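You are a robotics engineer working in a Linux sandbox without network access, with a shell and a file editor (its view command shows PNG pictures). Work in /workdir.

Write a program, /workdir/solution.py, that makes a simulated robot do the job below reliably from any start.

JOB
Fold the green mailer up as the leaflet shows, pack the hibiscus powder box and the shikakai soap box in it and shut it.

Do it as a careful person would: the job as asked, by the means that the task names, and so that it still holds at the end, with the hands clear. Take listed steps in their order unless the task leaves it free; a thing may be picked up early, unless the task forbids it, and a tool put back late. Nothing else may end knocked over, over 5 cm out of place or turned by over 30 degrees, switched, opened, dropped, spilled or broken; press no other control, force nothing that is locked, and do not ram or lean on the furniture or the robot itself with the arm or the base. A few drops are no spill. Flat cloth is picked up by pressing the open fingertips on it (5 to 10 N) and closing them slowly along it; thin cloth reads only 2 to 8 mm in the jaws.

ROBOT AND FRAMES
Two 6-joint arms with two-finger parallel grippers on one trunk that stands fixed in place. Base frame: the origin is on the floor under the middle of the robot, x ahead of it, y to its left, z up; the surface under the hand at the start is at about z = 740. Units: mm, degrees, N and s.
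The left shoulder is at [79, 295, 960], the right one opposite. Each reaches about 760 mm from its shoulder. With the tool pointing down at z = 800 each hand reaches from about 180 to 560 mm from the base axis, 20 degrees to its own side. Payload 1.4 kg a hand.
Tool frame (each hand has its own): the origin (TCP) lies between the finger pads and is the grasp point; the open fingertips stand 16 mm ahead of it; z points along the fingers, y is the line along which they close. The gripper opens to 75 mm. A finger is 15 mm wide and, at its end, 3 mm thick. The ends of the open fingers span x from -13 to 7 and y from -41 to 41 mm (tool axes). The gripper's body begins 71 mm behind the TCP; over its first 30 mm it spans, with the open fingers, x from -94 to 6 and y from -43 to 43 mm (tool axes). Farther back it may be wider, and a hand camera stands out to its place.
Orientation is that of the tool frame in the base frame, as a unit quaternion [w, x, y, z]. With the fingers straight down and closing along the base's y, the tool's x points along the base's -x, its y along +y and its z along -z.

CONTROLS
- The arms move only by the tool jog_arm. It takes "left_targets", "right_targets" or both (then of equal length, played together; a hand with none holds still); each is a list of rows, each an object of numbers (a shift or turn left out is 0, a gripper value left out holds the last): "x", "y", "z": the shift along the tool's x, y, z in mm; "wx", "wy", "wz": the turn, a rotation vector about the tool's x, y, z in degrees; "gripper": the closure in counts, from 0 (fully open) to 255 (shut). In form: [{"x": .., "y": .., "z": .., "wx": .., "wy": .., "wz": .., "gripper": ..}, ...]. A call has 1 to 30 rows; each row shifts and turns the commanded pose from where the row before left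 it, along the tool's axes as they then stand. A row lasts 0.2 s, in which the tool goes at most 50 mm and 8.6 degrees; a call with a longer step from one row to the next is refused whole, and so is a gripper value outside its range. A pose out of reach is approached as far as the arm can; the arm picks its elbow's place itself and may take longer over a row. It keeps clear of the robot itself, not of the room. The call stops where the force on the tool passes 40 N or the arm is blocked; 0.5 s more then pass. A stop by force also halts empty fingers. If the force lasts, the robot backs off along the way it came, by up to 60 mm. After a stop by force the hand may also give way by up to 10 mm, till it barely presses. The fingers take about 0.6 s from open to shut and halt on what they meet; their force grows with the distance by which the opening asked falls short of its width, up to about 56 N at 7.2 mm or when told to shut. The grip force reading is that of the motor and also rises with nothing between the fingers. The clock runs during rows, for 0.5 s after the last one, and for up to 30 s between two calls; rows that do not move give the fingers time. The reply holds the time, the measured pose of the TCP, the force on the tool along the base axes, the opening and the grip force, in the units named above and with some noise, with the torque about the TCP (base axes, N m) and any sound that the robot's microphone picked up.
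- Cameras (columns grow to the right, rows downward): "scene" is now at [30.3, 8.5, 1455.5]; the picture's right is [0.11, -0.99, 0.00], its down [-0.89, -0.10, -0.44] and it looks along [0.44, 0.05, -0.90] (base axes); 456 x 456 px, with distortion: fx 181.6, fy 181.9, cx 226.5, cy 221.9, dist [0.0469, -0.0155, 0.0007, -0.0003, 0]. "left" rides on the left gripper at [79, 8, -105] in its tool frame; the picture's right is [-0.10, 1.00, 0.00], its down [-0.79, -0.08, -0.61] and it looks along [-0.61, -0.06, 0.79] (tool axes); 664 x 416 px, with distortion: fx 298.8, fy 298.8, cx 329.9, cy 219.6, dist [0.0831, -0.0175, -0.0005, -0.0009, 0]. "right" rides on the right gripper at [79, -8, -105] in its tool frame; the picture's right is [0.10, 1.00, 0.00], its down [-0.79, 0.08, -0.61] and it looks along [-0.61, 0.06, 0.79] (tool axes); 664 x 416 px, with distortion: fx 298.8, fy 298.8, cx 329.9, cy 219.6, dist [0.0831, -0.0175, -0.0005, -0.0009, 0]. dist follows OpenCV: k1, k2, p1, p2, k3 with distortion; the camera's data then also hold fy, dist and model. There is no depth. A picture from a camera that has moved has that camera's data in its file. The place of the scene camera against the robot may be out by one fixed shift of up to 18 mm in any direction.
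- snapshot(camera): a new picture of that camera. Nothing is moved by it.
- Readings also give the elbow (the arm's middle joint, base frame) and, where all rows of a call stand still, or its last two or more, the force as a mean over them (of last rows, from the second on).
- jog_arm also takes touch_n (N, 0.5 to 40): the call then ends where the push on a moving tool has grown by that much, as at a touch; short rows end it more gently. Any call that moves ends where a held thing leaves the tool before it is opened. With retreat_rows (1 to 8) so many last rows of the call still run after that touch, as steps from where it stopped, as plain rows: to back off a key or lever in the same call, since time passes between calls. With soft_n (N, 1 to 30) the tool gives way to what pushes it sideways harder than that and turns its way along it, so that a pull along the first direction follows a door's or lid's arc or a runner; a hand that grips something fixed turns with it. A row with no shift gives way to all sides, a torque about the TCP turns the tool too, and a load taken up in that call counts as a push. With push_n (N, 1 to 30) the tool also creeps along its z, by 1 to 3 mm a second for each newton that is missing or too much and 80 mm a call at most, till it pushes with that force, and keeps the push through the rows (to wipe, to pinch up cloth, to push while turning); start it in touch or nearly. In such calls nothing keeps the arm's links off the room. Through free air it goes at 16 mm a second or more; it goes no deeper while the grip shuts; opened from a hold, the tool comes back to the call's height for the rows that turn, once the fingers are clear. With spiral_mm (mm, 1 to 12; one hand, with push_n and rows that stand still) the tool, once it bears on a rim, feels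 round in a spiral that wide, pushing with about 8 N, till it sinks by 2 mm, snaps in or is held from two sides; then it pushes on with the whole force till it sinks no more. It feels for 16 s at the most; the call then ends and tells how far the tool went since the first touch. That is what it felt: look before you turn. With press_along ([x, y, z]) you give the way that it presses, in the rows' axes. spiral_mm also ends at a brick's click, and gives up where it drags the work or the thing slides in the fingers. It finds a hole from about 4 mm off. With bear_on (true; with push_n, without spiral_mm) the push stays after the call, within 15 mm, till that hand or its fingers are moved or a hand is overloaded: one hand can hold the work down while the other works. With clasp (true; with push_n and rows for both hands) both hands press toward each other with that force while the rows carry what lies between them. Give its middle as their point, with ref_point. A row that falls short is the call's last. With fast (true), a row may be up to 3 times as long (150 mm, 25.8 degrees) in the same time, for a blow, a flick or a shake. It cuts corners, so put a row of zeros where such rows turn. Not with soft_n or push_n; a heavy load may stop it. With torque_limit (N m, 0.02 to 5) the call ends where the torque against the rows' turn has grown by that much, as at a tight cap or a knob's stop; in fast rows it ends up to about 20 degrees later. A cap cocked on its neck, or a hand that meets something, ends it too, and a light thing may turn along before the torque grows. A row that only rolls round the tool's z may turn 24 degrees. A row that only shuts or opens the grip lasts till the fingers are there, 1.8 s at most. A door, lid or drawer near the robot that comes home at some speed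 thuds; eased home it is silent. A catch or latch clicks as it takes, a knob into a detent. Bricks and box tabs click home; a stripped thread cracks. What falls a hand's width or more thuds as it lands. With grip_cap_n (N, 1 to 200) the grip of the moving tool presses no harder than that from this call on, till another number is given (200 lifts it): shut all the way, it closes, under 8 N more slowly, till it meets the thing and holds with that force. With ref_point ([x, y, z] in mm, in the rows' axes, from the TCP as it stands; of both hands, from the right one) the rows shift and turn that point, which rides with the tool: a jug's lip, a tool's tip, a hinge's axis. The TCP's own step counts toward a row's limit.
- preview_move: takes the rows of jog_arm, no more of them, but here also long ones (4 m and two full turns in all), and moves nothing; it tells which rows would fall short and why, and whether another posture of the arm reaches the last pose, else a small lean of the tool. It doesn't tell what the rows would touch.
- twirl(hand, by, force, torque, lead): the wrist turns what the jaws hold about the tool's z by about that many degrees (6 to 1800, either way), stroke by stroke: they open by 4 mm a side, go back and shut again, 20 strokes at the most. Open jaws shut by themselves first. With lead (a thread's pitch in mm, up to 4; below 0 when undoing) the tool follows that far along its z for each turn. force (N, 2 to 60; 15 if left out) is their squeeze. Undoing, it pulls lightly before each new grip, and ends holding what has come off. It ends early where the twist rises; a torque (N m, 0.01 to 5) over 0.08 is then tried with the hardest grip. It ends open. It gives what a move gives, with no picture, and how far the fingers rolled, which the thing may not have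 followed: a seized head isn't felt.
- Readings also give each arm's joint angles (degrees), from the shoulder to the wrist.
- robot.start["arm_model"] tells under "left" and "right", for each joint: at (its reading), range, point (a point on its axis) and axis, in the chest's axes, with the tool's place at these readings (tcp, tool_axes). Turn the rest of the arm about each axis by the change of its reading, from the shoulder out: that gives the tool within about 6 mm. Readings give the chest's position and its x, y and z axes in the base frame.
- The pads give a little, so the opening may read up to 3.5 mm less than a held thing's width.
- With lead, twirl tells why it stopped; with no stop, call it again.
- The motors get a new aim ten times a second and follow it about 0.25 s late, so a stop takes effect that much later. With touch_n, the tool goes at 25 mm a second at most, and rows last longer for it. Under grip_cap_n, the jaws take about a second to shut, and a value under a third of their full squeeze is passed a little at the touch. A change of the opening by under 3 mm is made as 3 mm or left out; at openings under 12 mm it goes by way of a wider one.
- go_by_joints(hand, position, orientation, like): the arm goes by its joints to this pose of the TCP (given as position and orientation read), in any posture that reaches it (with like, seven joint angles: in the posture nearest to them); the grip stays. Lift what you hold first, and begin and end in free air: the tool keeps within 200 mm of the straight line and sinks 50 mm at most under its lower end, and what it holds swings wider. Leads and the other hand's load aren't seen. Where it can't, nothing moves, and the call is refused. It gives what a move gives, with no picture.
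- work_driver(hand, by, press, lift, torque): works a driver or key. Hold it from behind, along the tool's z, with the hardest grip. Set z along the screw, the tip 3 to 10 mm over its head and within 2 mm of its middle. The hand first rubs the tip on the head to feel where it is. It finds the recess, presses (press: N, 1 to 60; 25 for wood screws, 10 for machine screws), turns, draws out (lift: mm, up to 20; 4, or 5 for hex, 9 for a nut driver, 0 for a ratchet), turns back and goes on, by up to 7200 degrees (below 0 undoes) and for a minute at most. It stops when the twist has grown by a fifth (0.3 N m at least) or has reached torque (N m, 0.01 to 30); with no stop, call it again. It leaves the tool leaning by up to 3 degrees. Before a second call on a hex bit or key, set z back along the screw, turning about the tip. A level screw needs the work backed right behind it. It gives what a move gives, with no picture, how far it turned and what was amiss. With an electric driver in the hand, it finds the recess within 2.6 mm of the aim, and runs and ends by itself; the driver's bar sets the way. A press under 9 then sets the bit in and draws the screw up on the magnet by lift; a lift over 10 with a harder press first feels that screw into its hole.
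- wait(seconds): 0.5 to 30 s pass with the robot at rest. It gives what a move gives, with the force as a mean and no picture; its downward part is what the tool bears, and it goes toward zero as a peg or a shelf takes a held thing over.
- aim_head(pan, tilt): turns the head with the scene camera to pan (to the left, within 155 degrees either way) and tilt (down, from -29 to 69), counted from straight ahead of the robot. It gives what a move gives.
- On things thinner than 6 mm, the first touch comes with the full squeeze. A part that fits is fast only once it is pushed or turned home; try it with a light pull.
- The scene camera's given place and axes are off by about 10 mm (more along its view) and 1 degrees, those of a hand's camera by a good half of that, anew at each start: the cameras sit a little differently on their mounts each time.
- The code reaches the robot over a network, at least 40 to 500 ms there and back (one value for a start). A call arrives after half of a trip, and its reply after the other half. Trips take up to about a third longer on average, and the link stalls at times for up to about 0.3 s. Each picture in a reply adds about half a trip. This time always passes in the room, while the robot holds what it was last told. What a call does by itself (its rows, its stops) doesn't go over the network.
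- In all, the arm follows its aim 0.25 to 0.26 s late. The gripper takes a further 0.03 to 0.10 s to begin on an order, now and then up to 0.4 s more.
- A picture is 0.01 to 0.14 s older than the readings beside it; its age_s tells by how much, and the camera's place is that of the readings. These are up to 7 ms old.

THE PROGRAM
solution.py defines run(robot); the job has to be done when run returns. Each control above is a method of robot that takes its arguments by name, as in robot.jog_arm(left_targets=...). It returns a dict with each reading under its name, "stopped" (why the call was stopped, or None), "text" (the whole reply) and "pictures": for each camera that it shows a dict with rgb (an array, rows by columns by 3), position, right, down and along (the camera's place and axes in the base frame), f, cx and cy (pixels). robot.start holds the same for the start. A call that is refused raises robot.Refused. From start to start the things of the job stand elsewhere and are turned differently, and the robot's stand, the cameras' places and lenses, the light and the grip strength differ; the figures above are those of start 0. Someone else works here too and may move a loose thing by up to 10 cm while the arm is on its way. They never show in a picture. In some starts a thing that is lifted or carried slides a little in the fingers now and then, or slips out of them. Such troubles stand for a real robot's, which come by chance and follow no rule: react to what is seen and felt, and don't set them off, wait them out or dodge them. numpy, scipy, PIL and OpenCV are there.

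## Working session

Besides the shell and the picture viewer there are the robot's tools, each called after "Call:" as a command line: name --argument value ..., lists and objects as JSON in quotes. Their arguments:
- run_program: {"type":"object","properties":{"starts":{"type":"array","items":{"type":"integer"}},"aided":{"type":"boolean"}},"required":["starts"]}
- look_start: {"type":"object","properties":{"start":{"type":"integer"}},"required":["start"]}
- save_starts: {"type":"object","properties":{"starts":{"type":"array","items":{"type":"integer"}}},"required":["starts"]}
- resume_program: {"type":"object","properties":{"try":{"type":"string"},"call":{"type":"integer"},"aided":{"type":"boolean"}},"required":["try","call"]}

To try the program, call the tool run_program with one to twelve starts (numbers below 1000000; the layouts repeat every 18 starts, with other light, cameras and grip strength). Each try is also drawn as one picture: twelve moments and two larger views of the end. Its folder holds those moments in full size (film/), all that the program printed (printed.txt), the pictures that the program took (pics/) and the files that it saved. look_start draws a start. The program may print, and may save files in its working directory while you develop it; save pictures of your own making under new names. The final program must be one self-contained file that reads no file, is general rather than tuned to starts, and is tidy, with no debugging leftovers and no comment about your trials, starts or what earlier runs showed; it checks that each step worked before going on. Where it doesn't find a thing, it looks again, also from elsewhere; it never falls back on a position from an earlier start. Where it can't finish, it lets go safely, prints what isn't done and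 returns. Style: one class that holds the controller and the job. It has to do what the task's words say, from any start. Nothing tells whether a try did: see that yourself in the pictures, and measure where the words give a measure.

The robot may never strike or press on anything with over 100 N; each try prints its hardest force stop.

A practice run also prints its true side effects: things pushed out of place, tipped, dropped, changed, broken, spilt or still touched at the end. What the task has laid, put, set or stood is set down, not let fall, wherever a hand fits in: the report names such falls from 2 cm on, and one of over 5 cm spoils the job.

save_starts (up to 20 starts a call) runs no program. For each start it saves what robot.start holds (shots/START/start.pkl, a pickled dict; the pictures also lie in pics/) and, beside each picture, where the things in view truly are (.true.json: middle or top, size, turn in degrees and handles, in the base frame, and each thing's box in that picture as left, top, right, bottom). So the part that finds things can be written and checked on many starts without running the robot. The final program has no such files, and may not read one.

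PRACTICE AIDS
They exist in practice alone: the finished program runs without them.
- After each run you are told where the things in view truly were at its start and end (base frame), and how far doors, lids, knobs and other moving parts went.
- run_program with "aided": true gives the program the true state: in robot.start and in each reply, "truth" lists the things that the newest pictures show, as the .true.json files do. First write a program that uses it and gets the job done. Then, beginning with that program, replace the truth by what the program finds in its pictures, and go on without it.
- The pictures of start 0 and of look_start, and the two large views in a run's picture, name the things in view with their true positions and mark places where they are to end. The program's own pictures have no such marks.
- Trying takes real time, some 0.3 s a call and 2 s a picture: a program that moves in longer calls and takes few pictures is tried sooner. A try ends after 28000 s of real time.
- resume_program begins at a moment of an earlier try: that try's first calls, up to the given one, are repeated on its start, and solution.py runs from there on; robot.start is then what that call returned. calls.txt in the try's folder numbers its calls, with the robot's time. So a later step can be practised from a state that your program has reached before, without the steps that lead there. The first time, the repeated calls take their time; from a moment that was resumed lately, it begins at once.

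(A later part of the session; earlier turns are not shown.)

```bash
cd /workdir; ls; ls dev; wc -l dev/*.py; cat dev/build.sh
```

```text
dev
geo.py
pics
runs
shots
solution.py
start0
build.sh
calib.py
cam.py
crop.py
ctl.py
e1.py
e10.py
e11.py
e12.py
e13.py
e14.py
e15.py
e16.py
e17.py
e2.py
e3.py
e4.py
e5.py
e6.py
e7.py
e8.py
e9.py
geom.py
kin.py
lib0.py
model.py
mont.py
vis0.py
zero.py
   64 dev/calib.py
   12 dev/cam.py
   10 dev/crop.py
  147 dev/ctl.py
   26 dev/e1.py
   35 dev/e10.py
   24 dev/e11.py
   38 dev/e12.py
   16 dev/e13.py
   24 dev/e14.py
   25 dev/e15.py
   20 dev/e16.py
   20 dev/e17.py
   22 dev/e2.py
   16 dev/e3.py
   26 dev/e4.py
   19 dev/e5.py
   18 dev/e6.py
   33 dev/e7.py
   24 dev/e8.py
   33 dev/e9.py
   70 dev/geom.py
   30 dev/kin.py
   49 dev/lib0.py
   39 dev/model.py
   13 dev/mont.py
   40 dev/vis0.py
   17 dev/zero.py
  910 total
cd /workdir; cat dev/lib0.py dev/kin.py dev/model.py dev/vis0.py dev/calib.py dev/ctl.py dev/$1.py > solution.py
```

```bash
cd /workdir/dev; cat lib0.py kin.py model.py ctl.py
```

```text
import numpy as np, cv2, pickle, os, sys
from scipy.spatial.transform import Rotation as Rot
from PIL import Image
np.set_printoptions(precision=1,suppress=True,linewidth=200)
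def quatR(q): return Rot.from_quat([q[1],q[2],q[3],q[0]]).as_matrix()
def Rquat(R):
    x,y,z,w=Rot.from_matrix(R).as_quat(); return [float(w),float(x),float(y),float(z)]
def rot(axis,deg): 
    a=np.asarray(axis,float); return Rot.from_rotvec(a/np.linalg.norm(a)*np.radians(deg)).as_matrix()
def unit(v):
    v=np.asarray(v,float); return v/np.linalg.norm(v)
DOWN=np.diag([-1.,1,-1])
X,Y,Z=np.eye(3)
class Bot:
    def __init__(s,robot):
        s.r=robot; s.last=robot.start
        s.cmd={h:s.pose(h) for h in ('left','right')}
    def pose(s,h):
        return np.array(s.last[h+'_position'],float),quatR(s.last[h+'_orientation'])
    def rows(s,h,p,R,n):
        p0,R0=s.cmd[h]; rv=Rot.from_matrix(R0.T@R).as_rotvec()
        out=[];Rk=R0
        for k in range(n):
            d=Rk.T@(p-p0)/n; w=np.degrees(rv)/n
            out.append(dict(x=d[0],y=d[1],z=d[2],wx=w[0],wy=w[1],wz=w[2]))
            Rk=Rk@Rot.from_rotvec(rv/n).as_matrix()
        return out
    def go(s,grip=None,step=40,**kw):
        T={h:kw.pop(h) for h in ('left','right') if h in kw}
        n=1
        for h,(p,R) in T.items():
            p0,R0=s.cmd[h]
            n=max(n,int(np.ceil(np.linalg.norm(np.array(p)-p0)/step)),int(np.ceil(np.degrees(Rot.from_matrix(R0.T@R).magnitude())/8)))
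        rows={h:s.rows(h,np.array(p,float),R,n) for h,(p,R) in T.items()}
        if grip is not None:
            for h in rows: rows[h][0]['gripper']=grip
        for k in range(0,n,30):
            s.last=s.r.jog_arm(**{h+'_targets':[{a:float(b) for a,b in r.items()} for r in rows[h][k:k+30]] for h in rows},**kw)
        for h,(p,R) in T.items():
            s.cmd[h]=(np.array(p,float),R)
            pm,Rm=s.pose(h)
            if getattr(s,'verbose',0): print('t',s.last['time'],h,'cmd',np.array(p,float),'err',pm-p,'rot',np.degrees(Rot.from_matrix(Rm@R.T).as_rotvec()),'F',s.last[h+'_wrist_force'],'q',s.last[h+'_joint angles'],s.last['stopped'])
        return s.last
    def snap(s,cam,name=None):
        r=s.r.snapshot(camera=cam)
        if not hasattr(s,'log'): s.log=[]
        s.log.append(dict(name=name,cam=cam,pic=r['pictures'][cam],read={k:v for k,v in s.last.items() if k not in('pictures',)},truth=r.get('truth')))
        pickle.dump(s.log,open('log.pkl','wb'))
        return r['pictures'][cam]
QLIM=np.array([[-148,173],[-88,118],[2,175],[-88,88],[2,178],[-118,118]],float)
SIDE={'left':1,'right':-1}
def Rx(a):
    c,s=np.cos(np.radians(a)),np.sin(np.radians(a)); return np.array([[1,0,0],[0,c,-s],[0,s,c]])
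def Ry(a):
    c,s=np.cos(np.radians(a)),np.sin(np.radians(a)); return np.array([[c,0,s],[0,1,0],[-s,0,c]])
def Rz(a):
    c,s=np.cos(np.radians(a)),np.sin(np.radians(a)); return np.array([[c,-s,0],[s,c,0],[0,0,1]])
def fk(h,q,full=False):
    s=SIDE[h]; R=Rz(-s*q[0]); b=np.array([60,300.*s,960]); sh=b+R@[20,0,0]
    R2=R@Ry(q[1]); el=sh+R2@[0,0,264]
    R3=R2@Ry(q[2]-90); wr=el+R3@[245,0,60]
    R4=R3@Ry(q[3]-90); W=wr+R4@[0,0,-74]
    R5=R4@Rx(s*(q[4]-90)); R6=R5@Rz(s*q[5])
    p=W+R6@[-44,0,-166.3]
    if full: return p,R6@DOWN,[b,sh,el,wr,W],[-s*Z,R[:,1],R[:,1],R[:,1],s*R4[:,0],s*R5[:,2]]
    return p,R6@DOWN
def ik(h,p,Rt):
    s=SIDE[h]; R6=Rt@DOWN; W=np.asarray(p,float)-R6@[-44,0,-166.3]-[60,300.*s,960]
    a=np.degrees(np.arctan2(W[1],W[0])); M=Rz(-a)@R6
    pitch=np.degrees(np.arctan2(M[0,2],M[2,2])); side=np.degrees(-np.arcsin(np.clip(M[1,2],-1,1))); roll=np.degrees(np.arctan2(M[1,0],M[1,1]))
    w=np.array([np.hypot(W[0],W[1])-20,0,W[2]])-Ry(pitch)@[0,0,-74]
    d=np.hypot(w[0],w[2]); L=np.hypot(245,60)
    c=(d*d-264**2-L*L)/(2*264*L)
    bend=np.degrees(np.arccos(np.clip(c,-1,1)))
    q2=np.degrees(np.arctan2(w[0],w[2])-np.arctan2(L*np.sin(np.radians(bend)),264+L*np.cos(np.radians(bend))))
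    q3=bend+np.degrees(np.arctan2(60,245))
    q=np.array([-s*a,q2,q3,pitch+180-q2-q3,90+s*side,s*roll])
    m=min((q-QLIM[:,0]).min(),(QLIM[:,1]-q).min(),(264+L-d)/2)
    return q,m
TABLE=740.0
THICK=2.7
def _mirror(poly): return [(-x,y) for x,y in poly[::-1]]
def _whole(half): return half+_mirror(half)
_EAR=[(89.9,60),(138.5,60.5),(142.3,64),(142.3,102),(117,115.8),(89.9,117.8)]
_WING=[(82,122),(90,124),(101,128.5),(112.5,137),(125,151),(136,168),(136,204),(82,222.7)]
# name: (parent, point on the hinge, hinge axis, outline in the flat blank)
PANELS={'base':(None,(0,0),(1,0),_whole([(93.3,-56.5),(93.3,56.5)])),
 'front':('base',(0,-56.5),(-1,0),_whole([(4,-109.6),(8,-112.5),(10.5,-119.5),(89.9,-119.5),(89.9,-56.5)])),
 'back':('base',(0,56.5),(1,0),_whole([(89.9,56.5),(89.9,119.6)])),
 'lid':('back',(0,119.6),(1,0),_whole([(82,119.6),(82,229.3)])),
 'tuck':('lid',(0,229.3),(1,0),_whole([(77.5,229.3),(77.5,265),(76,273),(71.5,279.2),(65.3,283.5),(58,285.3)]))}
for _n,_s in (('R',1),('L',-1)):
    _m=(lambda p:p) if _s>0 else _mirror
    PANELS['outer'+_n]=('base',(93.3*_s,0),(0,-_s),_m([(93.3,-58),(156.2,-58),(156.2,58),(93.3,58)]))
    PANELS['top'+_n]=('outer'+_n,(156.2*_s,0),(0,-_s),_m([(156.2,-53.5),(163.1,-53.5),(163.1,53.5),(156.2,53.5)]))
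    PANELS['inner'+_n]=('top'+_n,(163.1*_s,0),(0,-_s),_m([(163.1,-53.5),(225.3,-50.6),(225.3,50.6),(163.1,53.5)]))
    PANELS['bear'+_n]=('back',(89.9*_s,88),(0,-_s),_m(_EAR))
    PANELS['fear'+_n]=('front',(89.9*_s,-88),(0,-_s),_m([(x,-y) for x,y in _EAR[::-1]]))
    PANELS['wing'+_n]=('lid',(82*_s,172),(0,-_s),_m(_WING))
SLOTS=[[(s*83.7,t*18.3),(s*88.7,t*18.3),(s*88.7,t*42),(s*83.7,t*42)] for s in (1,-1) for t in (1,-1)]
def frames(ang):
    """Pose (R,t) of each panel: flat blank coordinates (z from the card's middle) to the mailer frame (z from the table)."""
    F={}
    for n,(par,pt,ax,_) in PANELS.items():
        if par is None: F[n]=(np.eye(3),np.array([0,0,THICK/2])); continue
        R=rot([*ax,0],ang.get(n,0.)); p=np.array([*pt,0.]); Rp,tp=F[par]
        F[n]=(Rp@R,Rp@(p-R@p)+tp)
    return F
def outline_samples(step=4.):
    P=[];N=[]
    polys=[np.array(v[3],'f4') for v in PANELS.values()]
    for poly in polys:
        for a,b in zip(poly,np.roll(poly,-1,0)):
            L=np.linalg.norm(b-a); d=(b-a)/L; n=np.array([d[1],-d[0]]); k=int(L/step)
            for t in (np.arange(k)+.5)/max(k,1):
                p=a+t*(b-a)
                if all(cv2.pointPolygonTest(o,tuple(map(float,p+n*e)),False)<0 for o in polys for e in (1,4,7)): P.append([*p,0]);N.append([*n,0])
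    return np.array(P),np.array(N)
TIP=np.array([0,0,16.]); KP=np.array([80,80,80,10,10,10.])
NAMES={'front wall':'front','back wall':'back','lid':'lid','tuck flap':'tuck'}
for _a,_b in (('right','R'),('left','L')):
    NAMES.update({_a+' outer wall':'outer'+_b,_a+' wall top':'top'+_b,_a+' inner wall':'inner'+_b,_a+' back ear':'bear'+_b,_a+' front ear':'fear'+_b,_a+' lid wing':'wing'+_b})
def tool(z,y=None,x=None):
    z=unit(z)
    if y is not None: y=unit(y-z*(np.asarray(y)@z)); x=np.cross(y,z)
    else: x=unit(x-z*(np.asarray(x)@z)); y=np.cross(z,x)
    return np.array([x,y,z]).T
def angle(A,B): return np.degrees(Rot.from_matrix(A.T@B).magnitude())
def slerp(A,B,f): return A@Rot.from_rotvec(f*Rot.from_matrix(A.T@B).as_rotvec()).as_matrix()
class Ctl:
    def __init__(s,robot,state=None):
        s.r=robot; s.last=robot.start; s.C=Calib(); s.log=[]; s.ang={}; s.calls=0; s.mech=[]; s.cen={}
        s.cmd={h:s.read(h) for h in SIDE}; s.bias={h:np.zeros(3) for h in SIDE}; s.goal={}
        if state:
            S=pickle.load(open(f'/workdir/runs/{state[0]}/state_{state[1]}.pkl','rb'))
            s.C.x=S['x']; s.cmd=S['cmd']; s.bias=S['bias']; s.goal=S['goal']; s.blank=S['blank']; s.ang=S['ang']; s.calls=S['calls']
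    def save(s,name):
        pickle.dump(dict(x=s.C.x,cmd=s.cmd,bias=s.bias,goal=s.goal,blank=s.blank,ang=s.ang,calls=s.calls),open(f'state_{name}.pkl','wb')); print('SAVED',name,'call',s.calls)
    def read(s,h): return np.array(s.last[h+'_position'],float),quatR(s.last[h+'_orientation'])
    def q(s,h): return ik(h,*s.read(h))[0]
    def M(s): return Rz(s.blank[2]),np.array([*s.blank[:2],TABLE])
    def world(s,tip,R):
        M,c=s.M(); return c+M@(np.asarray(tip,float)-R@TIP),M@R
    def tip(s,h):
        g=s.goal[h]; pt=g[2].get('pt',TIP) if len(g)>2 else TIP
        M,c=s.M(); p,R=s.C.true(h,s.q(h)); return M.T@(p+R@pt-c)
    def margin(s,h,tip,R): return ik(h,*s.world(tip,R))[1]
    def call(s,name,**kw):
        s.last=getattr(s.r,name)(**kw); s.calls+=1; s.truth(s.last); return s.last
    def sync(s):
        """aided: take the mailer's pose from the truth"""
        F=frames(s.ang); A=[[0,0]]; B=[s.true_blank[:2]]
        for n,p in s.piv.items():
            par,pt=PANELS[n][:2]; pt=(pt[0],{'bear':88.7,'fear':-88.7,'wing':172.7}.get(n[:4],pt[1]))
            if par=='base' or all(abs(v)<3 for v in s.ang.values()): A.append((F[par][0]@[*pt,0]+F[par][1])[:2]); B.append(p[:2])
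        A,B=np.array(A,float),np.array(B,float); a,b=A-A.mean(0),B-B.mean(0)
        y=np.degrees(np.arctan2((a[:,0]*b[:,1]-a[:,1]*b[:,0]).sum(),(a*b).sum())) if len(A)>2 else s.true_blank[3]
        s.blank=np.r_[B.mean(0)-Rz(y)[:2,:2]@A.mean(0),y]
    def truth(s,r):
        piv=s.piv={}
        for t in r.get('truth') or []:
            n=NAMES.get(t['name'][13:])
            if n: s.ang[n]=t['now']; piv[n]=t['pivot']
            if t['name']=='green mailer': s.true_blank=(*t['centre'],t['yaw'],t['tilt'])
    def play(s,paths,**kw):
        """paths: hand -> list of (p,R,grip) in reading space, one row each"""
        n=max(len(v) for v in paths.values())
        for k in range(0,n,30):
            args={}
            for h,v in paths.items():
                rows=[]
                for i in range(k,min(k+30,n)):
                    p,R,g=v[min(i,len(v)-1)]; p0,R0=s.cmd[h]; d=R0.T@(p-p0); w=np.degrees(Rot.from_matrix(R0.T@R).as_rotvec())
                    row=dict(zip(('x','y','z','wx','wy','wz'),map(float,np.r_[d,w])))
                    if g is not None: row['gripper']=int(g)
                    rows.append(row); s.cmd[h]=(p,R)
                args[h+'_targets']=rows
            r=s.call('jog_arm',**args,**kw)
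            s.mech.append({h:(ik(h,*s.cmd[h])[0],s.q(h),r[h+'_wrist_force'],r[h+'_torque']) for h in SIDE})
            extra=[l for l in r['text'].split('\n') if not any(l.startswith(a) for a in ('time','left_','right_','chest','head pan','left joints','right joints','stops so'))]
            if extra: print('   >>',' | '.join(extra))
            if r['stopped'] or 'out of reach' in r['text']:
                for h in paths: s.cmd[h]=s.read(h); s.bias[h]=np.zeros(3)
                return False
        return True
    def rows(s,h,way,step,turn,grip):
        out=[]; p0,R0=s.cmd[h]
        for w in way:
            o=w[2] if len(w)>2 else {}; pt=o.get('pt',TIP); w=(w[0]+w[1]@(TIP-pt),w[1])
            q=s.C.joints(h,*s.world(w[0],w[1]))
            if 'F' in o:
                M,c=s.M(); p,R,pts,ax=fk(h,q,True); at=p+R@pt
                q=q+np.degrees([np.cross(a,at-b)@(M@o['F'])/1000 for a,b in zip(ax,pts+pts[4:])]/KP)
            p,R=fk(h,q); p=p+s.bias[h]
            m=s.margin(h,w[0],w[1])
            if m<2: print('!! margin',h,w[0],m)
            n=max(1,int(np.ceil(max(np.linalg.norm(p-p0)/step,angle(R0,R)/turn))))
            g=o.get('g',grip)
            out+=[(p0+(p-p0)*i/n,slerp(R0,R,i/n),g) for i in range(1,n+1)]; p0,R0=p,R
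        s.goal[h]=(np.array(way[-1][0],float),*way[-1][1:])
        return out
    def move(s,h,*way,step=30,turn=8,grip=None,**kw):
        return s.play({h:s.rows(h,way,step,turn,grip)},**kw)
    def both(s,L,R,step=30,turn=8,**kw):
        return s.play({'left':s.rows('left',L,step,turn,None),'right':s.rows('right',R,step,turn,None)},**kw)
    def swing(s,h,q1,grip=None):
        q0=ik(h,*s.cmd[h])[0]; s.bias[h]=np.zeros(3); n=1
        while True:
            P=[fk(h,q0+(q1-q0)*i/n) for i in range(n+1)]
            if all(np.linalg.norm(a[0]-b[0])<40 and angle(a[1],b[1])<8.3 for a,b in zip(P,P[1:])): break
            n+=1
        return [(*a,grip) for a in P[1:]]
    def fly(s,h,tip,R,o={},grip=None):
        goal=(np.array(tip,float),R,o); tip=tip+R@(TIP-o.get('pt',TIP)); grip=o.get('g',grip)
        m=s.margin(h,tip,R)
        if m<2: print('!! margin',h,tip,m)
        s.goal[h]=goal
        return s.play({h:s.swing(h,s.C.joints(h,*s.world(tip,R)),grip)})
    def settle(s,h,tol=.8,n=3):
        M,c=s.M()
        for _ in range(n):
            e=s.goal[h][0]-s.tip(h)
            if np.linalg.norm(e)<tol: break
            s.bias[h]=s.bias[h]+M@e*.9; s.move(h,s.goal[h])
    def grip(s,h,g,**kw): s.play({h:[(*s.cmd[h],g)]*2},**kw)
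    def home(s,*hs,grip=None):
        s.play({h:s.swing(h,ik(h,[300,330*SIDE[h],1000],DOWN)[0],grip) for h in hs})
    def snap(s,cam,name=''):
        r=s.r.snapshot(camera=cam); s.calls+=1; s.truth(r); p=r['pictures'][cam]
        s.log.append(dict(name=name,cam=cam,pic=p,read={k:v for k,v in s.last.items() if k!='pictures'},truth=r.get('truth'),x=dict(s.C.x),blank=getattr(s,'blank',None),ang=dict(s.ang),true_blank=getattr(s,'true_blank',None)))
        pickle.dump(s.log,open('log.pkl','wb')); return p
    def say(s,tag,h,*names):
        M,c=s.M(); tb=getattr(s,'true_blank',None)
        mv=np.r_[(M.T@(np.array(tb[:3])-c))[:2],tb[2]-741,(tb[3]-s.blank[2]+180)%360-180,tb[4]] if tb else ''
        print(f"{tag:10s} t{s.last['time']:.0f} goal",s.goal[h][0],'tip',s.tip(h),'F',M.T@s.last[h+'_wrist_force'],'op',s.last[h+'_opening'],'|',' '.join(f'{n}={s.ang.get(n,np.nan):.0f}' for n in names),'| mv',np.round(mv).astype(int) if tb else '')
    def calibrate(s):
        m=[t for t in s.last['truth'] if t['name']=='green mailer'][0]; s.blank=np.array([*m['centre'][:2],m['yaw']]); M,c=s.M()
        s.home('left','right'); rng=np.random.default_rng(1)
        for h in SIDE:
            poses=[]; pic=s.r.start['pictures'][h]
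            while len(poses)<60:
                R=Rot.from_rotvec(np.radians([rng.uniform(-45,45),rng.uniform(-40,10),0])).as_matrix()@Rz(rng.uniform(-120,120))@DOWN
                p=c+[rng.uniform(-120,150),rng.uniform(-200,200),rng.uniform(50,110)]
                q,mg=ik(h,p,R); Rc=R@MOUNT_R[h]; tc=p+R@MOUNT_T[h]
                if mg<10 or tc[2]<860: continue
                P=c+PO@M.T; uv=project(pic,P,Rc,tc); vis=(uv[:,0]>0)&(uv[:,0]<664)&(uv[:,1]>0)&(uv[:,1]<300)&((P-tc)@Rc[:,2]>50)
                if vis.mean()>.6: poses.append(q)
            Q=np.array(poses); W=Q*[2,2,1,1,1,.6]; pick=[int(np.argmin(Q[:,5]))]
            while len(pick)<8: pick.append(int(np.argmax(np.min(np.linalg.norm(W[:,None]-W[pick],axis=2),1))))
            for k,q in enumerate(sorted(Q[pick],key=lambda q:q[5])):
                s.play({h:s.swing(h,q,0)+[(*fk(h,q),0)]}); p=s.snap(h,'cal'); s.C.add_flat(h,p,s.blank)
                g=greenness(p)
                for sg,u in find_tips(p,h).items():
                    i=u.astype(int)
                    if g[i[1]-12:i[1]-4,i[0]-12:i[0]+12].min()>.06: s.C.tips[h].append((APEX*[1,sg,1],u))
            s.home(h,grip=255)
        s.blank=s.C.solve(s.blank,(.5,.5,.3)); print('calib',s.C.rms,len(s.C.views),[len(v) for v in s.C.tips.values()],s.blank)

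def G(op): return int(round(255*(1-op/75)))
def cs(a): return np.cos(np.radians(a)),np.sin(np.radians(a))
def W(p,R,F=(0,0,0),pt=TIP,op=None):
    o=dict(F=np.array(F,float),pt=np.array(pt,float))
    if op is not None: o['g']=G(op)
    return (np.array(p,float),R,o)
def pad(R,op,side,x=0): return np.array([x,np.sign(R[:,1]@side)*op/2,16])
```

```bash
cd /workdir/dev; cat vis0.py calib.py geom.py; cat e14.py e15.py e17.py; cat mont.py crop.py
```

```text
def cam_R(p): return np.array([p['right'],p['down'],p['along']],float).T
def project(p,P,R=None,t=None):
    R=cam_R(p) if R is None else R; t=p['position'] if t is None else t
    c=(np.asarray(P,float)-t)@R; z=np.maximum(c[...,2],1e-3)
    x=c[...,0]/z;y=c[...,1]/z;k1,k2,p1,p2,k3=p['dist'];r2=np.minimum(x*x+y*y,4.0)
    f=1+r2*(k1+r2*(k2+r2*k3))
    return np.stack([p['f']*(x*f+2*p1*x*y+p2*(r2+2*x*x))+p['cx'],p['fy']*(y*f+p1*(r2+2*y*y)+2*p2*x*y)+p['cy']],-1)
def ortho(p,c,M,box,sc,R=None,t=None):
    xs=np.arange(box[0],box[1],1/sc);ys=np.arange(box[3],box[2],-1/sc)
    gx,gy=np.meshgrid(xs,ys);P=c+np.stack([gx,gy,0*gx],-1)@M.T
    uv=project(p,P,R,t).astype('f4')
    return cv2.remap(p['rgb'],uv[...,0],uv[...,1],cv2.INTER_CUBIC)
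from scipy.optimize import least_squares
from scipy.ndimage import map_coordinates,gaussian_filter
def greenness(p):
    im=cv2.GaussianBlur(p['rgb'].astype('f4'),(0,0),.7); return (im[...,1]-im[...,0])/(im.sum(-1)+20)
def orth(R):
    u,_,v=np.linalg.svd(R); return u@v
PO,NO=outline_samples()
def edge_obs(p,g,R,t,w):
    """outline of the flat blank: camera pose (R,t) in the mailer frame; returns points, tangents, pixels"""
    P=PO.copy(); P[:,2]=np.where(((t-P)*NO).sum(1)>0,0,THICK); T=np.cross(NO,Z)
    a=project(p,P,R,t); d=project(p,P+T,R,t)-a; d/=np.linalg.norm(d,axis=1)[:,None]+1e-9
    n=np.stack([d[:,1],-d[:,0]],1); n*=np.sign(((project(p,P+NO,R,t)-a)*n).sum(1))[:,None]
    s=np.arange(-w-4,w+4.01,.5); uv=a[:,None]+n[:,None]*s[None,:,None]
    q=map_coordinates(g,[uv[...,1],uv[...,0]],order=1,cval=np.nan)
    ok=~np.isnan(q).any(1)&((P-t)@R[:,2]>30); q=np.nan_to_num(q)
    k=np.argmax((q[:,:-6]-q[:,6:])[:,5:-5],1)+8; i=np.arange(len(P))
    hi,lo=q[i,k-7],q[i,k+7]; ok&=(hi>.08)&(lo<-.045)
    mid=(hi+lo)/2; win=q[i[:,None],k[:,None]+np.arange(-5,6)]
    off=s[k]+.5*(np.clip((win-lo[:,None])/(hi-lo+1e-6)[:,None],0,1).sum(1)-5.5)
    return P[ok],n[ok],(a+n*off[:,None])[ok]
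def fit_flat(p,R,t,ws=(30,20,12,6,4,3)):
    g=greenness(p); R0,t0=R,t; x=np.zeros(6)
    for w in ws:
        P,n,U=edge_obs(p,g,R,t,w)
        def res(x): return np.r_[((project(p,P,Rot.from_rotvec(x[:3]/200).as_matrix()@R0,t0+x[3:])-U)*n).sum(1),x*.03*(1+w/3)]
        r=least_squares(res,x,loss='cauchy',f_scale=max(.6,w/4)); x=r.x
        R,t=Rot.from_rotvec(x[:3]/200).as_matrix()@R0,t0+x[3:]
    return R,t,(P,n,U,r.fun[:-6])
MOUNT_T={h:np.array([79.2,7.85*s,-104.7]) for h,s in SIDE.items()}
MOUNT_R={h:orth(np.array([[-.0976*s,-.7865,-.6099],[.9952,-.0771*s,-.0598*s],[0,-.6128,.7902]])) for h,s in SIDE.items()}
def gravity_moments(h,q):
    p,R,pts,ax=fk(h,q,True)
    loads=[((pts[1]+pts[2])/2,1.2,1),((pts[2]+pts[3])/2,1.0,2),((pts[3]+pts[4])/2,.4,3),(pts[4],.4,4),(p+R@[-36,0,-90],.7,5)]
    piv=pts+[pts[4]]
    return np.array([sum(m*9.81e-3*np.cross(c-piv[j],-Z)@ax[j] for c,m,k in loads if k>=j) for j in range(6)])
APEX=np.array([5.5,38.6,16.])
def find_tips(p,h):
    """Pixels of the two open fingertips in a hand camera's picture."""
    g=greenness(p); lum=cv2.GaussianBlur(p['rgb'].astype('f4').mean(-1),(0,0),.7); out={}
    for sg in (1,-1):
        tip,body=project(p,np.array([APEX*[1,sg,1],[-8,43*sg,-30]]),MOUNT_R[h],MOUNT_T[h]); u,v=body.astype(int)
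        g0=np.median(g[v-6:v+7,u-6:u+7]); l0=np.median(lum[v-6:v+7,u-6:u+7])
        x0,y0=int(tip[0])-70,int(tip[1])-45
        big=lambda a: cv2.resize(a[y0:y0+150,x0:x0+140],None,fx=4,fy=4,interpolation=cv2.INTER_LINEAR)
        G=big(g)-g0; m=((G<.075)&(G>-.055)&(big(lum)<2.2*l0+25)).astype('u1')
        m=cv2.morphologyEx(m,cv2.MORPH_OPEN,cv2.getStructuringElement(cv2.MORPH_ELLIPSE,(15,15)))
        n,lab=cv2.connectedComponents(m); k=lab[min((v-y0)*4,599),np.clip((u-x0)*4,0,559)]
        if k==0: continue
        ys,xs=np.nonzero(lab==k); d=unit(tip-body); s=xs*d[0]+ys*d[1]; top=s>s.max()-8
        c=np.array([xs[top].mean(),ys[top].mean()]); c+=d*(s.max()-c@d)
        width=(s>s.max()-60).sum()/16
        if 110<width<260: out[sg]=(c-1.5)/4+[x0,y0]
    return out
class Calib:
    """Per arm: joint offsets 0:6, sag 6:9, base shift 9:12, base tilt 12:14, camera shift 14:17, camera turn 17:20."""
    SIG=np.r_[.5,.6,.6,2.5,2,2.5, .06,.08,.3, 9,6,5, .3,.5, 4,4,4, .3,.3,.3]
    MEAN=np.r_[0,0,0,0,0,0, .03,.03,.25, 0,0,0, 0,0, 0,0,0, 0,0,0]
    def __init__(s):
        s.x={h:s.MEAN.copy() for h in SIDE}; s.views=[]; s.tips={h:[] for h in SIDE}; s.pic={}
    def true(s,h,q,x=None,g=None):
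        x=s.x[h] if x is None else x; g=gravity_moments(h,q) if g is None else g
        p,R=fk(h,q+x[:6]+np.r_[0,x[6:9]*g[1:4],0,0]); b=np.array([60,300.*SIDE[h],960]); T=Rx(x[12])@Ry(x[13])
        return b+x[9:12]+T@(p-b),T@R
    def joints(s,h,p,R):
        x=s.x[h]; b=np.array([60,300.*SIDE[h],960]); T=Rx(x[12])@Ry(x[13])
        q=ik(h,b+T.T@(p-b-x[9:12]),T.T@R)[0]-x[:6]
        return q-np.r_[0,x[6:9]*gravity_moments(h,q)[1:4],0,0]
    def mount(s,h,x=None):
        x=s.x[h] if x is None else x
        return Rot.from_rotvec(np.radians(x[17:20])).as_matrix()@MOUNT_R[h],MOUNT_T[h]+x[14:17]
    def camera(s,h,q,x=None,g=None):
        p,R=s.true(h,q,x,g); C,t=s.mount(h,x); return R@C,p+R@t
    def pic_joints(s,h,p):
        R=orth(cam_R(p))@MOUNT_R[h].T; return ik(h,p['position']-R@MOUNT_T[h],R)[0]
    def add_flat(s,h,p,blank):
        q=s.pic_joints(h,p); R,t=s.camera(h,q); M=Rz(blank[2]); c=np.array([*blank[:2],TABLE]); s.pic[h]=p
        R,t,(P,n,U,e)=fit_flat(p,M.T@R,M.T@(t-c))
        ok=abs(e)<1.2
        if ok.sum()<60 or ok.mean()<.7: return False
        k=max(1,ok.sum()//50); s.views.append((h,q,gravity_moments(h,q),P[ok][::k],n[ok][::k],U[ok][::k])); return True
    def solve(s,blank,sig=(8,8,2)):
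        hs=list(SIDE); blank=np.array(blank,float)
        def res(v):
            b=blank+v[:3]; M=Rz(b[2]); c=np.array([*b[:2],TABLE]); X={h:v[3+20*i:23+20*i] for i,h in enumerate(hs)}; out=[v[:3]/sig]
            for h,q,g,P,n,U in s.views: out.append(((project(s.pic[h],c+P@M.T,*s.camera(h,q,X[h],g))-U)*n).sum(1)*.5)
            for h in hs:
                out.append((X[h]-s.MEAN)/s.SIG)
                for P,U in s.tips[h]: out.append((project(s.pic[h],P,*s.mount(h,X[h]))-U)*2)
            return np.concatenate(out)
        r=least_squares(res,np.r_[0,0,0,s.x['left'],s.x['right']],loss='soft_l1',f_scale=2,x_scale=np.r_[sig,s.SIG,s.SIG],max_nfev=12)
        s.x={h:r.x[3+20*i:23+20*i] for i,h in enumerate(hs)}; s.rms=np.std(r.fun)
        return blank+r.x[:3]
"""offline helper: hand shapes, clearances, drawings (mailer frame)"""
for _f in ('lib0','kin','model','vis0','calib','ctl'): exec(open(f'/workdir/dev/{_f}.py').read())
from scipy.spatial import ConvexHull
def box(x,y,z): return np.array([[a,b,c] for a in x for b in y for c in z],float)
def hand_parts(op):
    P={}
    sec=[(16,-6,3),(-13,-29,7),(-42,-56,18),(-59,-82,26),(-65,-88,26)]
    for sg in (1,-1):
        for i,(a,b) in enumerate(zip(sec,sec[1:])):
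            P[f'f{sg:+d}_{i}']=np.array([[x,sg*(op/2+y),z] for z,x0,t in (a,b) for x in (x0,6) for y in (0,t)],float)
    P['body']=box((-94,6),(-43,43),(-101,-65))
    P['motor']=np.array([[-44+32*np.cos(a),32*np.sin(a),z] for a in np.arange(8)*np.pi/4 for z in (-101,-200)])
    P['cam']=box((60,105),(-30,30),(-135,-90)); P['strut']=box((-12,70),(-15,15),(-135,-115))
    return P
def sample(V,step=6):
    H=ConvexHull(V); E={tuple(sorted((t[i],t[(i+1)%3]))) for t in H.simplices for i in range(3)}
    return np.concatenate([np.linspace(V[a],V[b],int(np.linalg.norm(V[a]-V[b])/step)+2) for a,b in E]),H.equations
_C={}
def placed(tip,R,op):
    if op not in _C: _C[op]={n:(V,*sample(V)) for n,V in hand_parts(op).items()}
    p=np.asarray(tip,float)-R@TIP; out={}
    for n,(V,S,E) in _C[op].items():
        N=E[:,:3]@R.T; out[n]=(V@R.T+p,S@R.T+p,np.c_[N,E[:,3]-N@p])
    return out
def dist(S,E): return (S@E[:,:3].T+E[:,3]).max(1).min()
def clear_hands(A,B):
    return min((min(dist(a[1],b[2]),dist(b[1],a[2])),n,m) for n,a in A.items() for m,b in B.items())
_G={}
for _n,_v in PANELS.items():
    _p=np.array(_v[3],'f4'); _g=[(x,y,0) for x in np.arange(_p[:,0].min(),_p[:,0].max(),5) for y in np.arange(_p[:,1].min(),_p[:,1].max(),5) if cv2.pointPolygonTest(_p,(float(x),float(y)),False)>0]
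    _e=np.concatenate([np.linspace([*a,0],[*b,0],int(np.linalg.norm(a-b)/2)+2) for a,b in zip(_p,np.roll(_p,-1,0))]); _G[_n]=np.r_[_g,_e]
def clear_mailer(A,ang,lim=12):
    F=frames(ang); out={}
    for n,G in _G.items():
        S=G@F[n][0].T+F[n][1]; d,k=min((dist(S,a[2]),k) for k,a in A.items())
        if d-1.35<lim: out[n]=(round(d-1.35),k)
    z,k=min((a[0][:,2].min(),k) for k,a in A.items())
    if z<lim: out['table']=(round(z),k)
    return out
def draw(scenes,file='/workdir/pics/a.png',sc=.8):
    rows=[]
    for ang,hands in scenes:
        F=frames(ang); ims=[]
        for V,o in ((np.array([X,-Y]),(250,260)),(np.array([X,-Z]),(250,330)),(np.array([Y,-Z]),(230,330))):
            im=np.full((int(430*sc),int(500*sc),3),255,'u1'); f=lambda P:np.round((P@V.T+o)*sc*4).astype('i4')
            for n,v in PANELS.items(): cv2.polylines(im,[f(np.array([[*p,0] for p in v[3]])@F[n][0].T+F[n][1])],True,(0,130,0),1,cv2.LINE_AA,2)
            for A,c in zip(hands,((200,0,0),(0,0,200))):
                for a in A.values(): cv2.polylines(im,[cv2.convexHull(f(a[0]))],True,c,1,cv2.LINE_AA,2)
            ims.append(im)
        rows.append(np.hstack(ims))
    Image.fromarray(np.vstack(rows)).save(file)
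def marg(h,tip,R,blank):
    M=Rz(blank[2]); return ik(h,np.array([*blank[:2],TABLE])+M@(np.asarray(tip,float)-R@TIP),M@R)
def padpose(pad,R,op,side):
    """fingertip centre when the finger on the given side (a direction) has its pad tip at pad"""
    return np.asarray(pad,float)-R[:,1]*np.sign(R[:,1]@side)*op/2
def centre(w):
    o=w[2]; return w[0]+w[1]@(TIP-o['pt'])
def hand(w,op=None):
    op=round((255-w[2]['g'])*75/255) if op is None else op
    return placed(centre(w),w[1],op)
def plate(h,w,blank):
    M=Rz(blank[2]); q,m=marg(h,centre(w),w[1],blank); p,R,pts,ax=fk(h,q,True)
    P=np.concatenate([np.linspace(a,b,6) for a,b in ((pts[2],pts[3]),(pts[3],pts[4]),(pts[4],pts[4]+R[:,2]*80))]+[[p+R@[82,0,-112]]])
    d=np.hypot(np.maximum(P[:,0]-148,0),np.maximum(abs(P[:,2]-883)-10,0)).min()-38
    return q,m,d
def report(h,ws,angs,blank,other=None,lim=10):
    for w,ang in zip(ws,angs):
        A=hand(w); q,m,d=plate(h,w,blank)
        print(np.round(w[0]).astype(int),'m %.0f pl %.0f'%(m,d),np.round(q).astype(int),clear_mailer(A,ang,lim),('| hands %.0f %s %s'%clear_hands(A,hand(other)),clear_mailer(hand(other),ang,lim)) if other else '')
def run(robot):
    s=Ctl(robot,('006_start13','ready'))
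    def say(tag,h,*N): print(f'{tag:8s}',s.tip(h),' '.join(f'{s.ang[n]:.1f}' for n in N),s.true_blank[3:])
    s.move('right',([240,0,60],s.goal['right'][1])); s.move('left',([-20,0,45],s.goal['left'][1]))
    RL=Ry(-25)@tool(-Z,y=X*0+Y); RL=tool([.25,0,-1],x=[0,-1,0]); ph=pad(RL,0,X)
    s.fly('left',*W([-40,-25,15],RL,op=0)); s.settle('left'); s.move('left',W([-40,-25,2.7],RL),W([-40,-25,2.7],RL,[0,0,-14]),step=8)
    s.sync(); say('hold','left'); h='right'
    N,hx,L,y=('fearR','front'),89.9,52.4,-83
    def P(x,z,fx=0,fz=0,t=12,op=75): R=Ry(t)@tool(-Z,x=-Y); return W([x,y,z],R,[-fx,0,-fz],pad(R,op,X),op)
    def A(r,a,f=0,t=12): c,n=cs(a); return P(hx+r*c,1.35+r*n,f*c,f*n,t)
    s.move(h,P(hx+L+10,60),P(hx+L+4,10)); s.settle(h)
    s.move(h,P(hx+L+4,0,0,3.5),step=5); say('down',h,*N)
    s.move(h,P(hx+L,0,4,1.5),step=5); say('in',h,*N)
    s.move(h,*[A(L,a,f) for a,f in ((10,3.5),(25,3.5),(42,3),(60,2.5),(72,2))],step=40); say('70',h,*N)
    s.move(h,A(L+20,65)); say('rel',h,*N)
    s.move(h,P(hx+L+12,14,t=55)); s.settle(h); s.move(h,P(hx+L+8,2.5,0,1,t=55),step=5); say('down',h,*N)
    s.move(h,P(hx+L-14,3,1,0,t=55),step=4); say('under',h,*N)
    T=lambda b:np.clip(65-b,0,55)
    for a,w in ((25,0),(40,0),(55,0),(80,0),(80,10),(100,0),(135,0),(135,0),(135,10),(150,30)):
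        s.move(h,*[A(38,b,t=T(b)) for b in list(range(5,a,15))+[a]],step=12); a0=s.ang[N[0]]
        if w: s.call('wait',seconds=w)
        a1=s.ang[N[0]]; s.move(h,*[A(38,b,t=T(b)) for b in list(range(a,5,-15))+[5]],step=12); print(a,w,a0,a1,'rest',s.ang[N[0]])
    for k in range(3): s.call('wait',seconds=20); print(s.ang[N[0]])
    s.snap(h)
def run(robot):
    s=Ctl(robot,('006_start13','ready'))
    def say(tag,h,*N): print(f'{tag:8s}',s.tip(h),' '.join(f'{s.ang[n]:.1f}' for n in N))
    s.move('right',([240,0,120],s.goal['right'][1])); s.move('left',([-20,0,45],s.goal['left'][1]))
    RL=Ry(-35)@tool(-Z,x=-X); H=lambda z,f=0:W([-25,12,z],RL,[0,0,-f],[6,0,16],55)
    s.fly('left',*H(15)); s.settle('left'); s.move('left',H(-6),H(2,12),step=8)
    s.sync(); say('hold','left'); h='right'
    for N,hinge,out,L,xt,t2 in ((('outerR','topR','innerR'),[93.3,0,0],X,132,-Y,25),(('outerR','topR','innerR'),[93.3,0,0],X,132,-Y,50),(('front',),[28,-56.5,0],-Y,63,X,25)):
        def P(x,z,fx=0,fz=0,t=10,op=40): R=rot(np.cross(Z,out),t)@tool(-Z,x=xt); return W(hinge+out*x+Z*z,R,-out*fx-Z*fz,pad(R,op,out),op)
        def A(r,a,f=0,t=10): c,n=cs(a); return P(r*c,1.35+r*n,f*c,f*n,t)
        s.fly(h,*P(L+10,90)); s.move(h,P(L+4,10)); s.settle(h)
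        s.move(h,P(L+4,0,0,3.5),step=5); say('down',h,*N)
        s.move(h,P(L,0,3.5,1.5),step=5); say('in',h,*N)
        s.move(h,P(L,13,3.5,0),step=7); say('up',h,*N)
        s.move(h,P(L,7,1.5,0),P(L+10,7),step=4); say('rel',h,*N)
        s.move(h,P(L+5,10,t=t2)); s.settle(h); z=3*np.sin(np.radians(t2))
        s.move(h,P(L+5,z,0,3,t2),step=5); say('down',h,*N)
        if t2<40:
            s.move(h,P(L,z,3,1,t2),step=5); say('in',h,*N)
            for a in ((10,20,30,45) if L<100 else (8,15,22,30)): s.move(h,A(L-2,a,2.5,t2),step=6); say(f'{a}',h,*N)
        else:
            s.move(h,P(L-15,z,2,0,t2),step=5); say('in',h,*N)
            s.move(h,A(L-25,15,0,t2),step=6); say('up',h,*N)
        s.move(h,P(L+25,30,t=t2),step=10); say('rel',h,*N)
        if L>100: s.move(h,P(L+25,90),P(L-10,90),P(L-10,20),P(L-10,2,0,3),P(L-10,40)); say('flat',h,*N)
def run(robot):
    s=Ctl(robot,('006_start13','ready'))
    def say(tag,h,*N): print(f'{tag:8s}',s.tip(h),' '.join(f'{s.ang[n]:.1f}' for n in N))
    s.move('right',([240,0,160],s.goal['right'][1])); s.move('left',([-20,0,45],s.goal['left'][1]))
    RL=Ry(-42)@tool(-Z,x=-X); H=lambda z,f=0:W([-30,25,z],RL,[0,0,-f],[6,0,16],30)
    s.fly('left',*H(15)); s.settle('left'); s.move('left',H(-6),H(2,12),step=8)
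    s.sync(); say('hold','left'); h='right'
    N,hinge,out,L,xt='front',[22,-56.5,0],-Y,63,X
    def P(x,z,fx=0,fz=0,t=10,op=30): R=rot(np.cross(Z,out),t)@tool(-Z,x=xt); return W(hinge+out*x+Z*z,R,-out*fx-Z*fz,pad(R,op,out),op)
    def A(r,a,f=0,t=10): c,n=cs(a); return P(r*c,1.35+r*n,f*c,f*n,t)
    def st():
        p=s.tip(h)-hinge; c,n=cs(s.ang[N]); x=p@out; z=p[2]-1.35
        return f'[a {s.ang[N]:.1f} u {x*c+z*n-L:.1f} v {z*c-x*n:.1f}]'
    s.fly(h,*P(L+30,150))
    for f,angs in ((4,(12,22)),(4,(25,)),(6,(12,22)),(6,(25,)),(4,(18,36)),(6,(18,36)),(8,(18,36)),(6,(25,50))):
        s.move(h,P(L+4,10)); s.settle(h)
        s.move(h,P(L+4,0,0,3.5),step=5); a=st()
        s.move(h,P(L,0,f,2),step=5); b=st()
        s.move(h,*[A(L,a,f) for a in angs],A(L+8,angs[-1]+4),step=49,turn=8.5); print(f,angs,b,st())
        s.move(h,P(L+8,30),P(L-10,30),P(L-10,2,0,3),P(L-10,20))
import sys,glob
from PIL import Image
# usage: mont.py cols scale files...
cols=int(sys.argv[1]);sc=float(sys.argv[2]);f=sys.argv[3:]
ims=[Image.open(x).convert('RGB') for x in f]
ims=[i.rotate(180) if i.size==(664,416) else i for i in ims]
w=int(max(i.size[0] for i in ims)*sc);h=int(max(i.size[1] for i in ims)*sc)
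W=Image.new('RGB',(w*cols,h*((len(f)+cols-1)//cols)))
from PIL import ImageDraw
for i,x in enumerate(ims):
    W.paste(x.resize((int(x.size[0]*sc),int(x.size[1]*sc)),Image.LANCZOS),(w*(i%cols),h*(i//cols)))
    ImageDraw.Draw(W).text((w*(i%cols)+3,h*(i//cols)+3),f[i].split('/')[-1],fill=(255,255,0))
W.save('/workdir/pics/a.png')
import sys
from PIL import Image,ImageDraw
# usage: crop.py cols scale x0 y0 x1 y1 files (after turning hand pictures upright)
cols=int(sys.argv[1]);sc=float(sys.argv[2]);box=tuple(map(int,sys.argv[3:7]));f=sys.argv[7:]
w,h=int((box[2]-box[0])*sc),int((box[3]-box[1])*sc)
W=Image.new('RGB',(w*cols,h*((len(f)+cols-1)//cols)))
for i,x in enumerate(f):
    im=Image.open(x).convert('RGB'); im=im.rotate(180) if im.size==(664,416) else im
    W.paste(im.crop(box).resize((w,h),Image.LANCZOS).point(lambda v:int(255*(v/255)**.75)),(w*(i%cols),h*(i//cols))); ImageDraw.Draw(W).text((w*(i%cols)+3,h*(i//cols)+3),x.split('/')[-1],fill=(255,255,0))
W.save('/workdir/pics/a.png')
```

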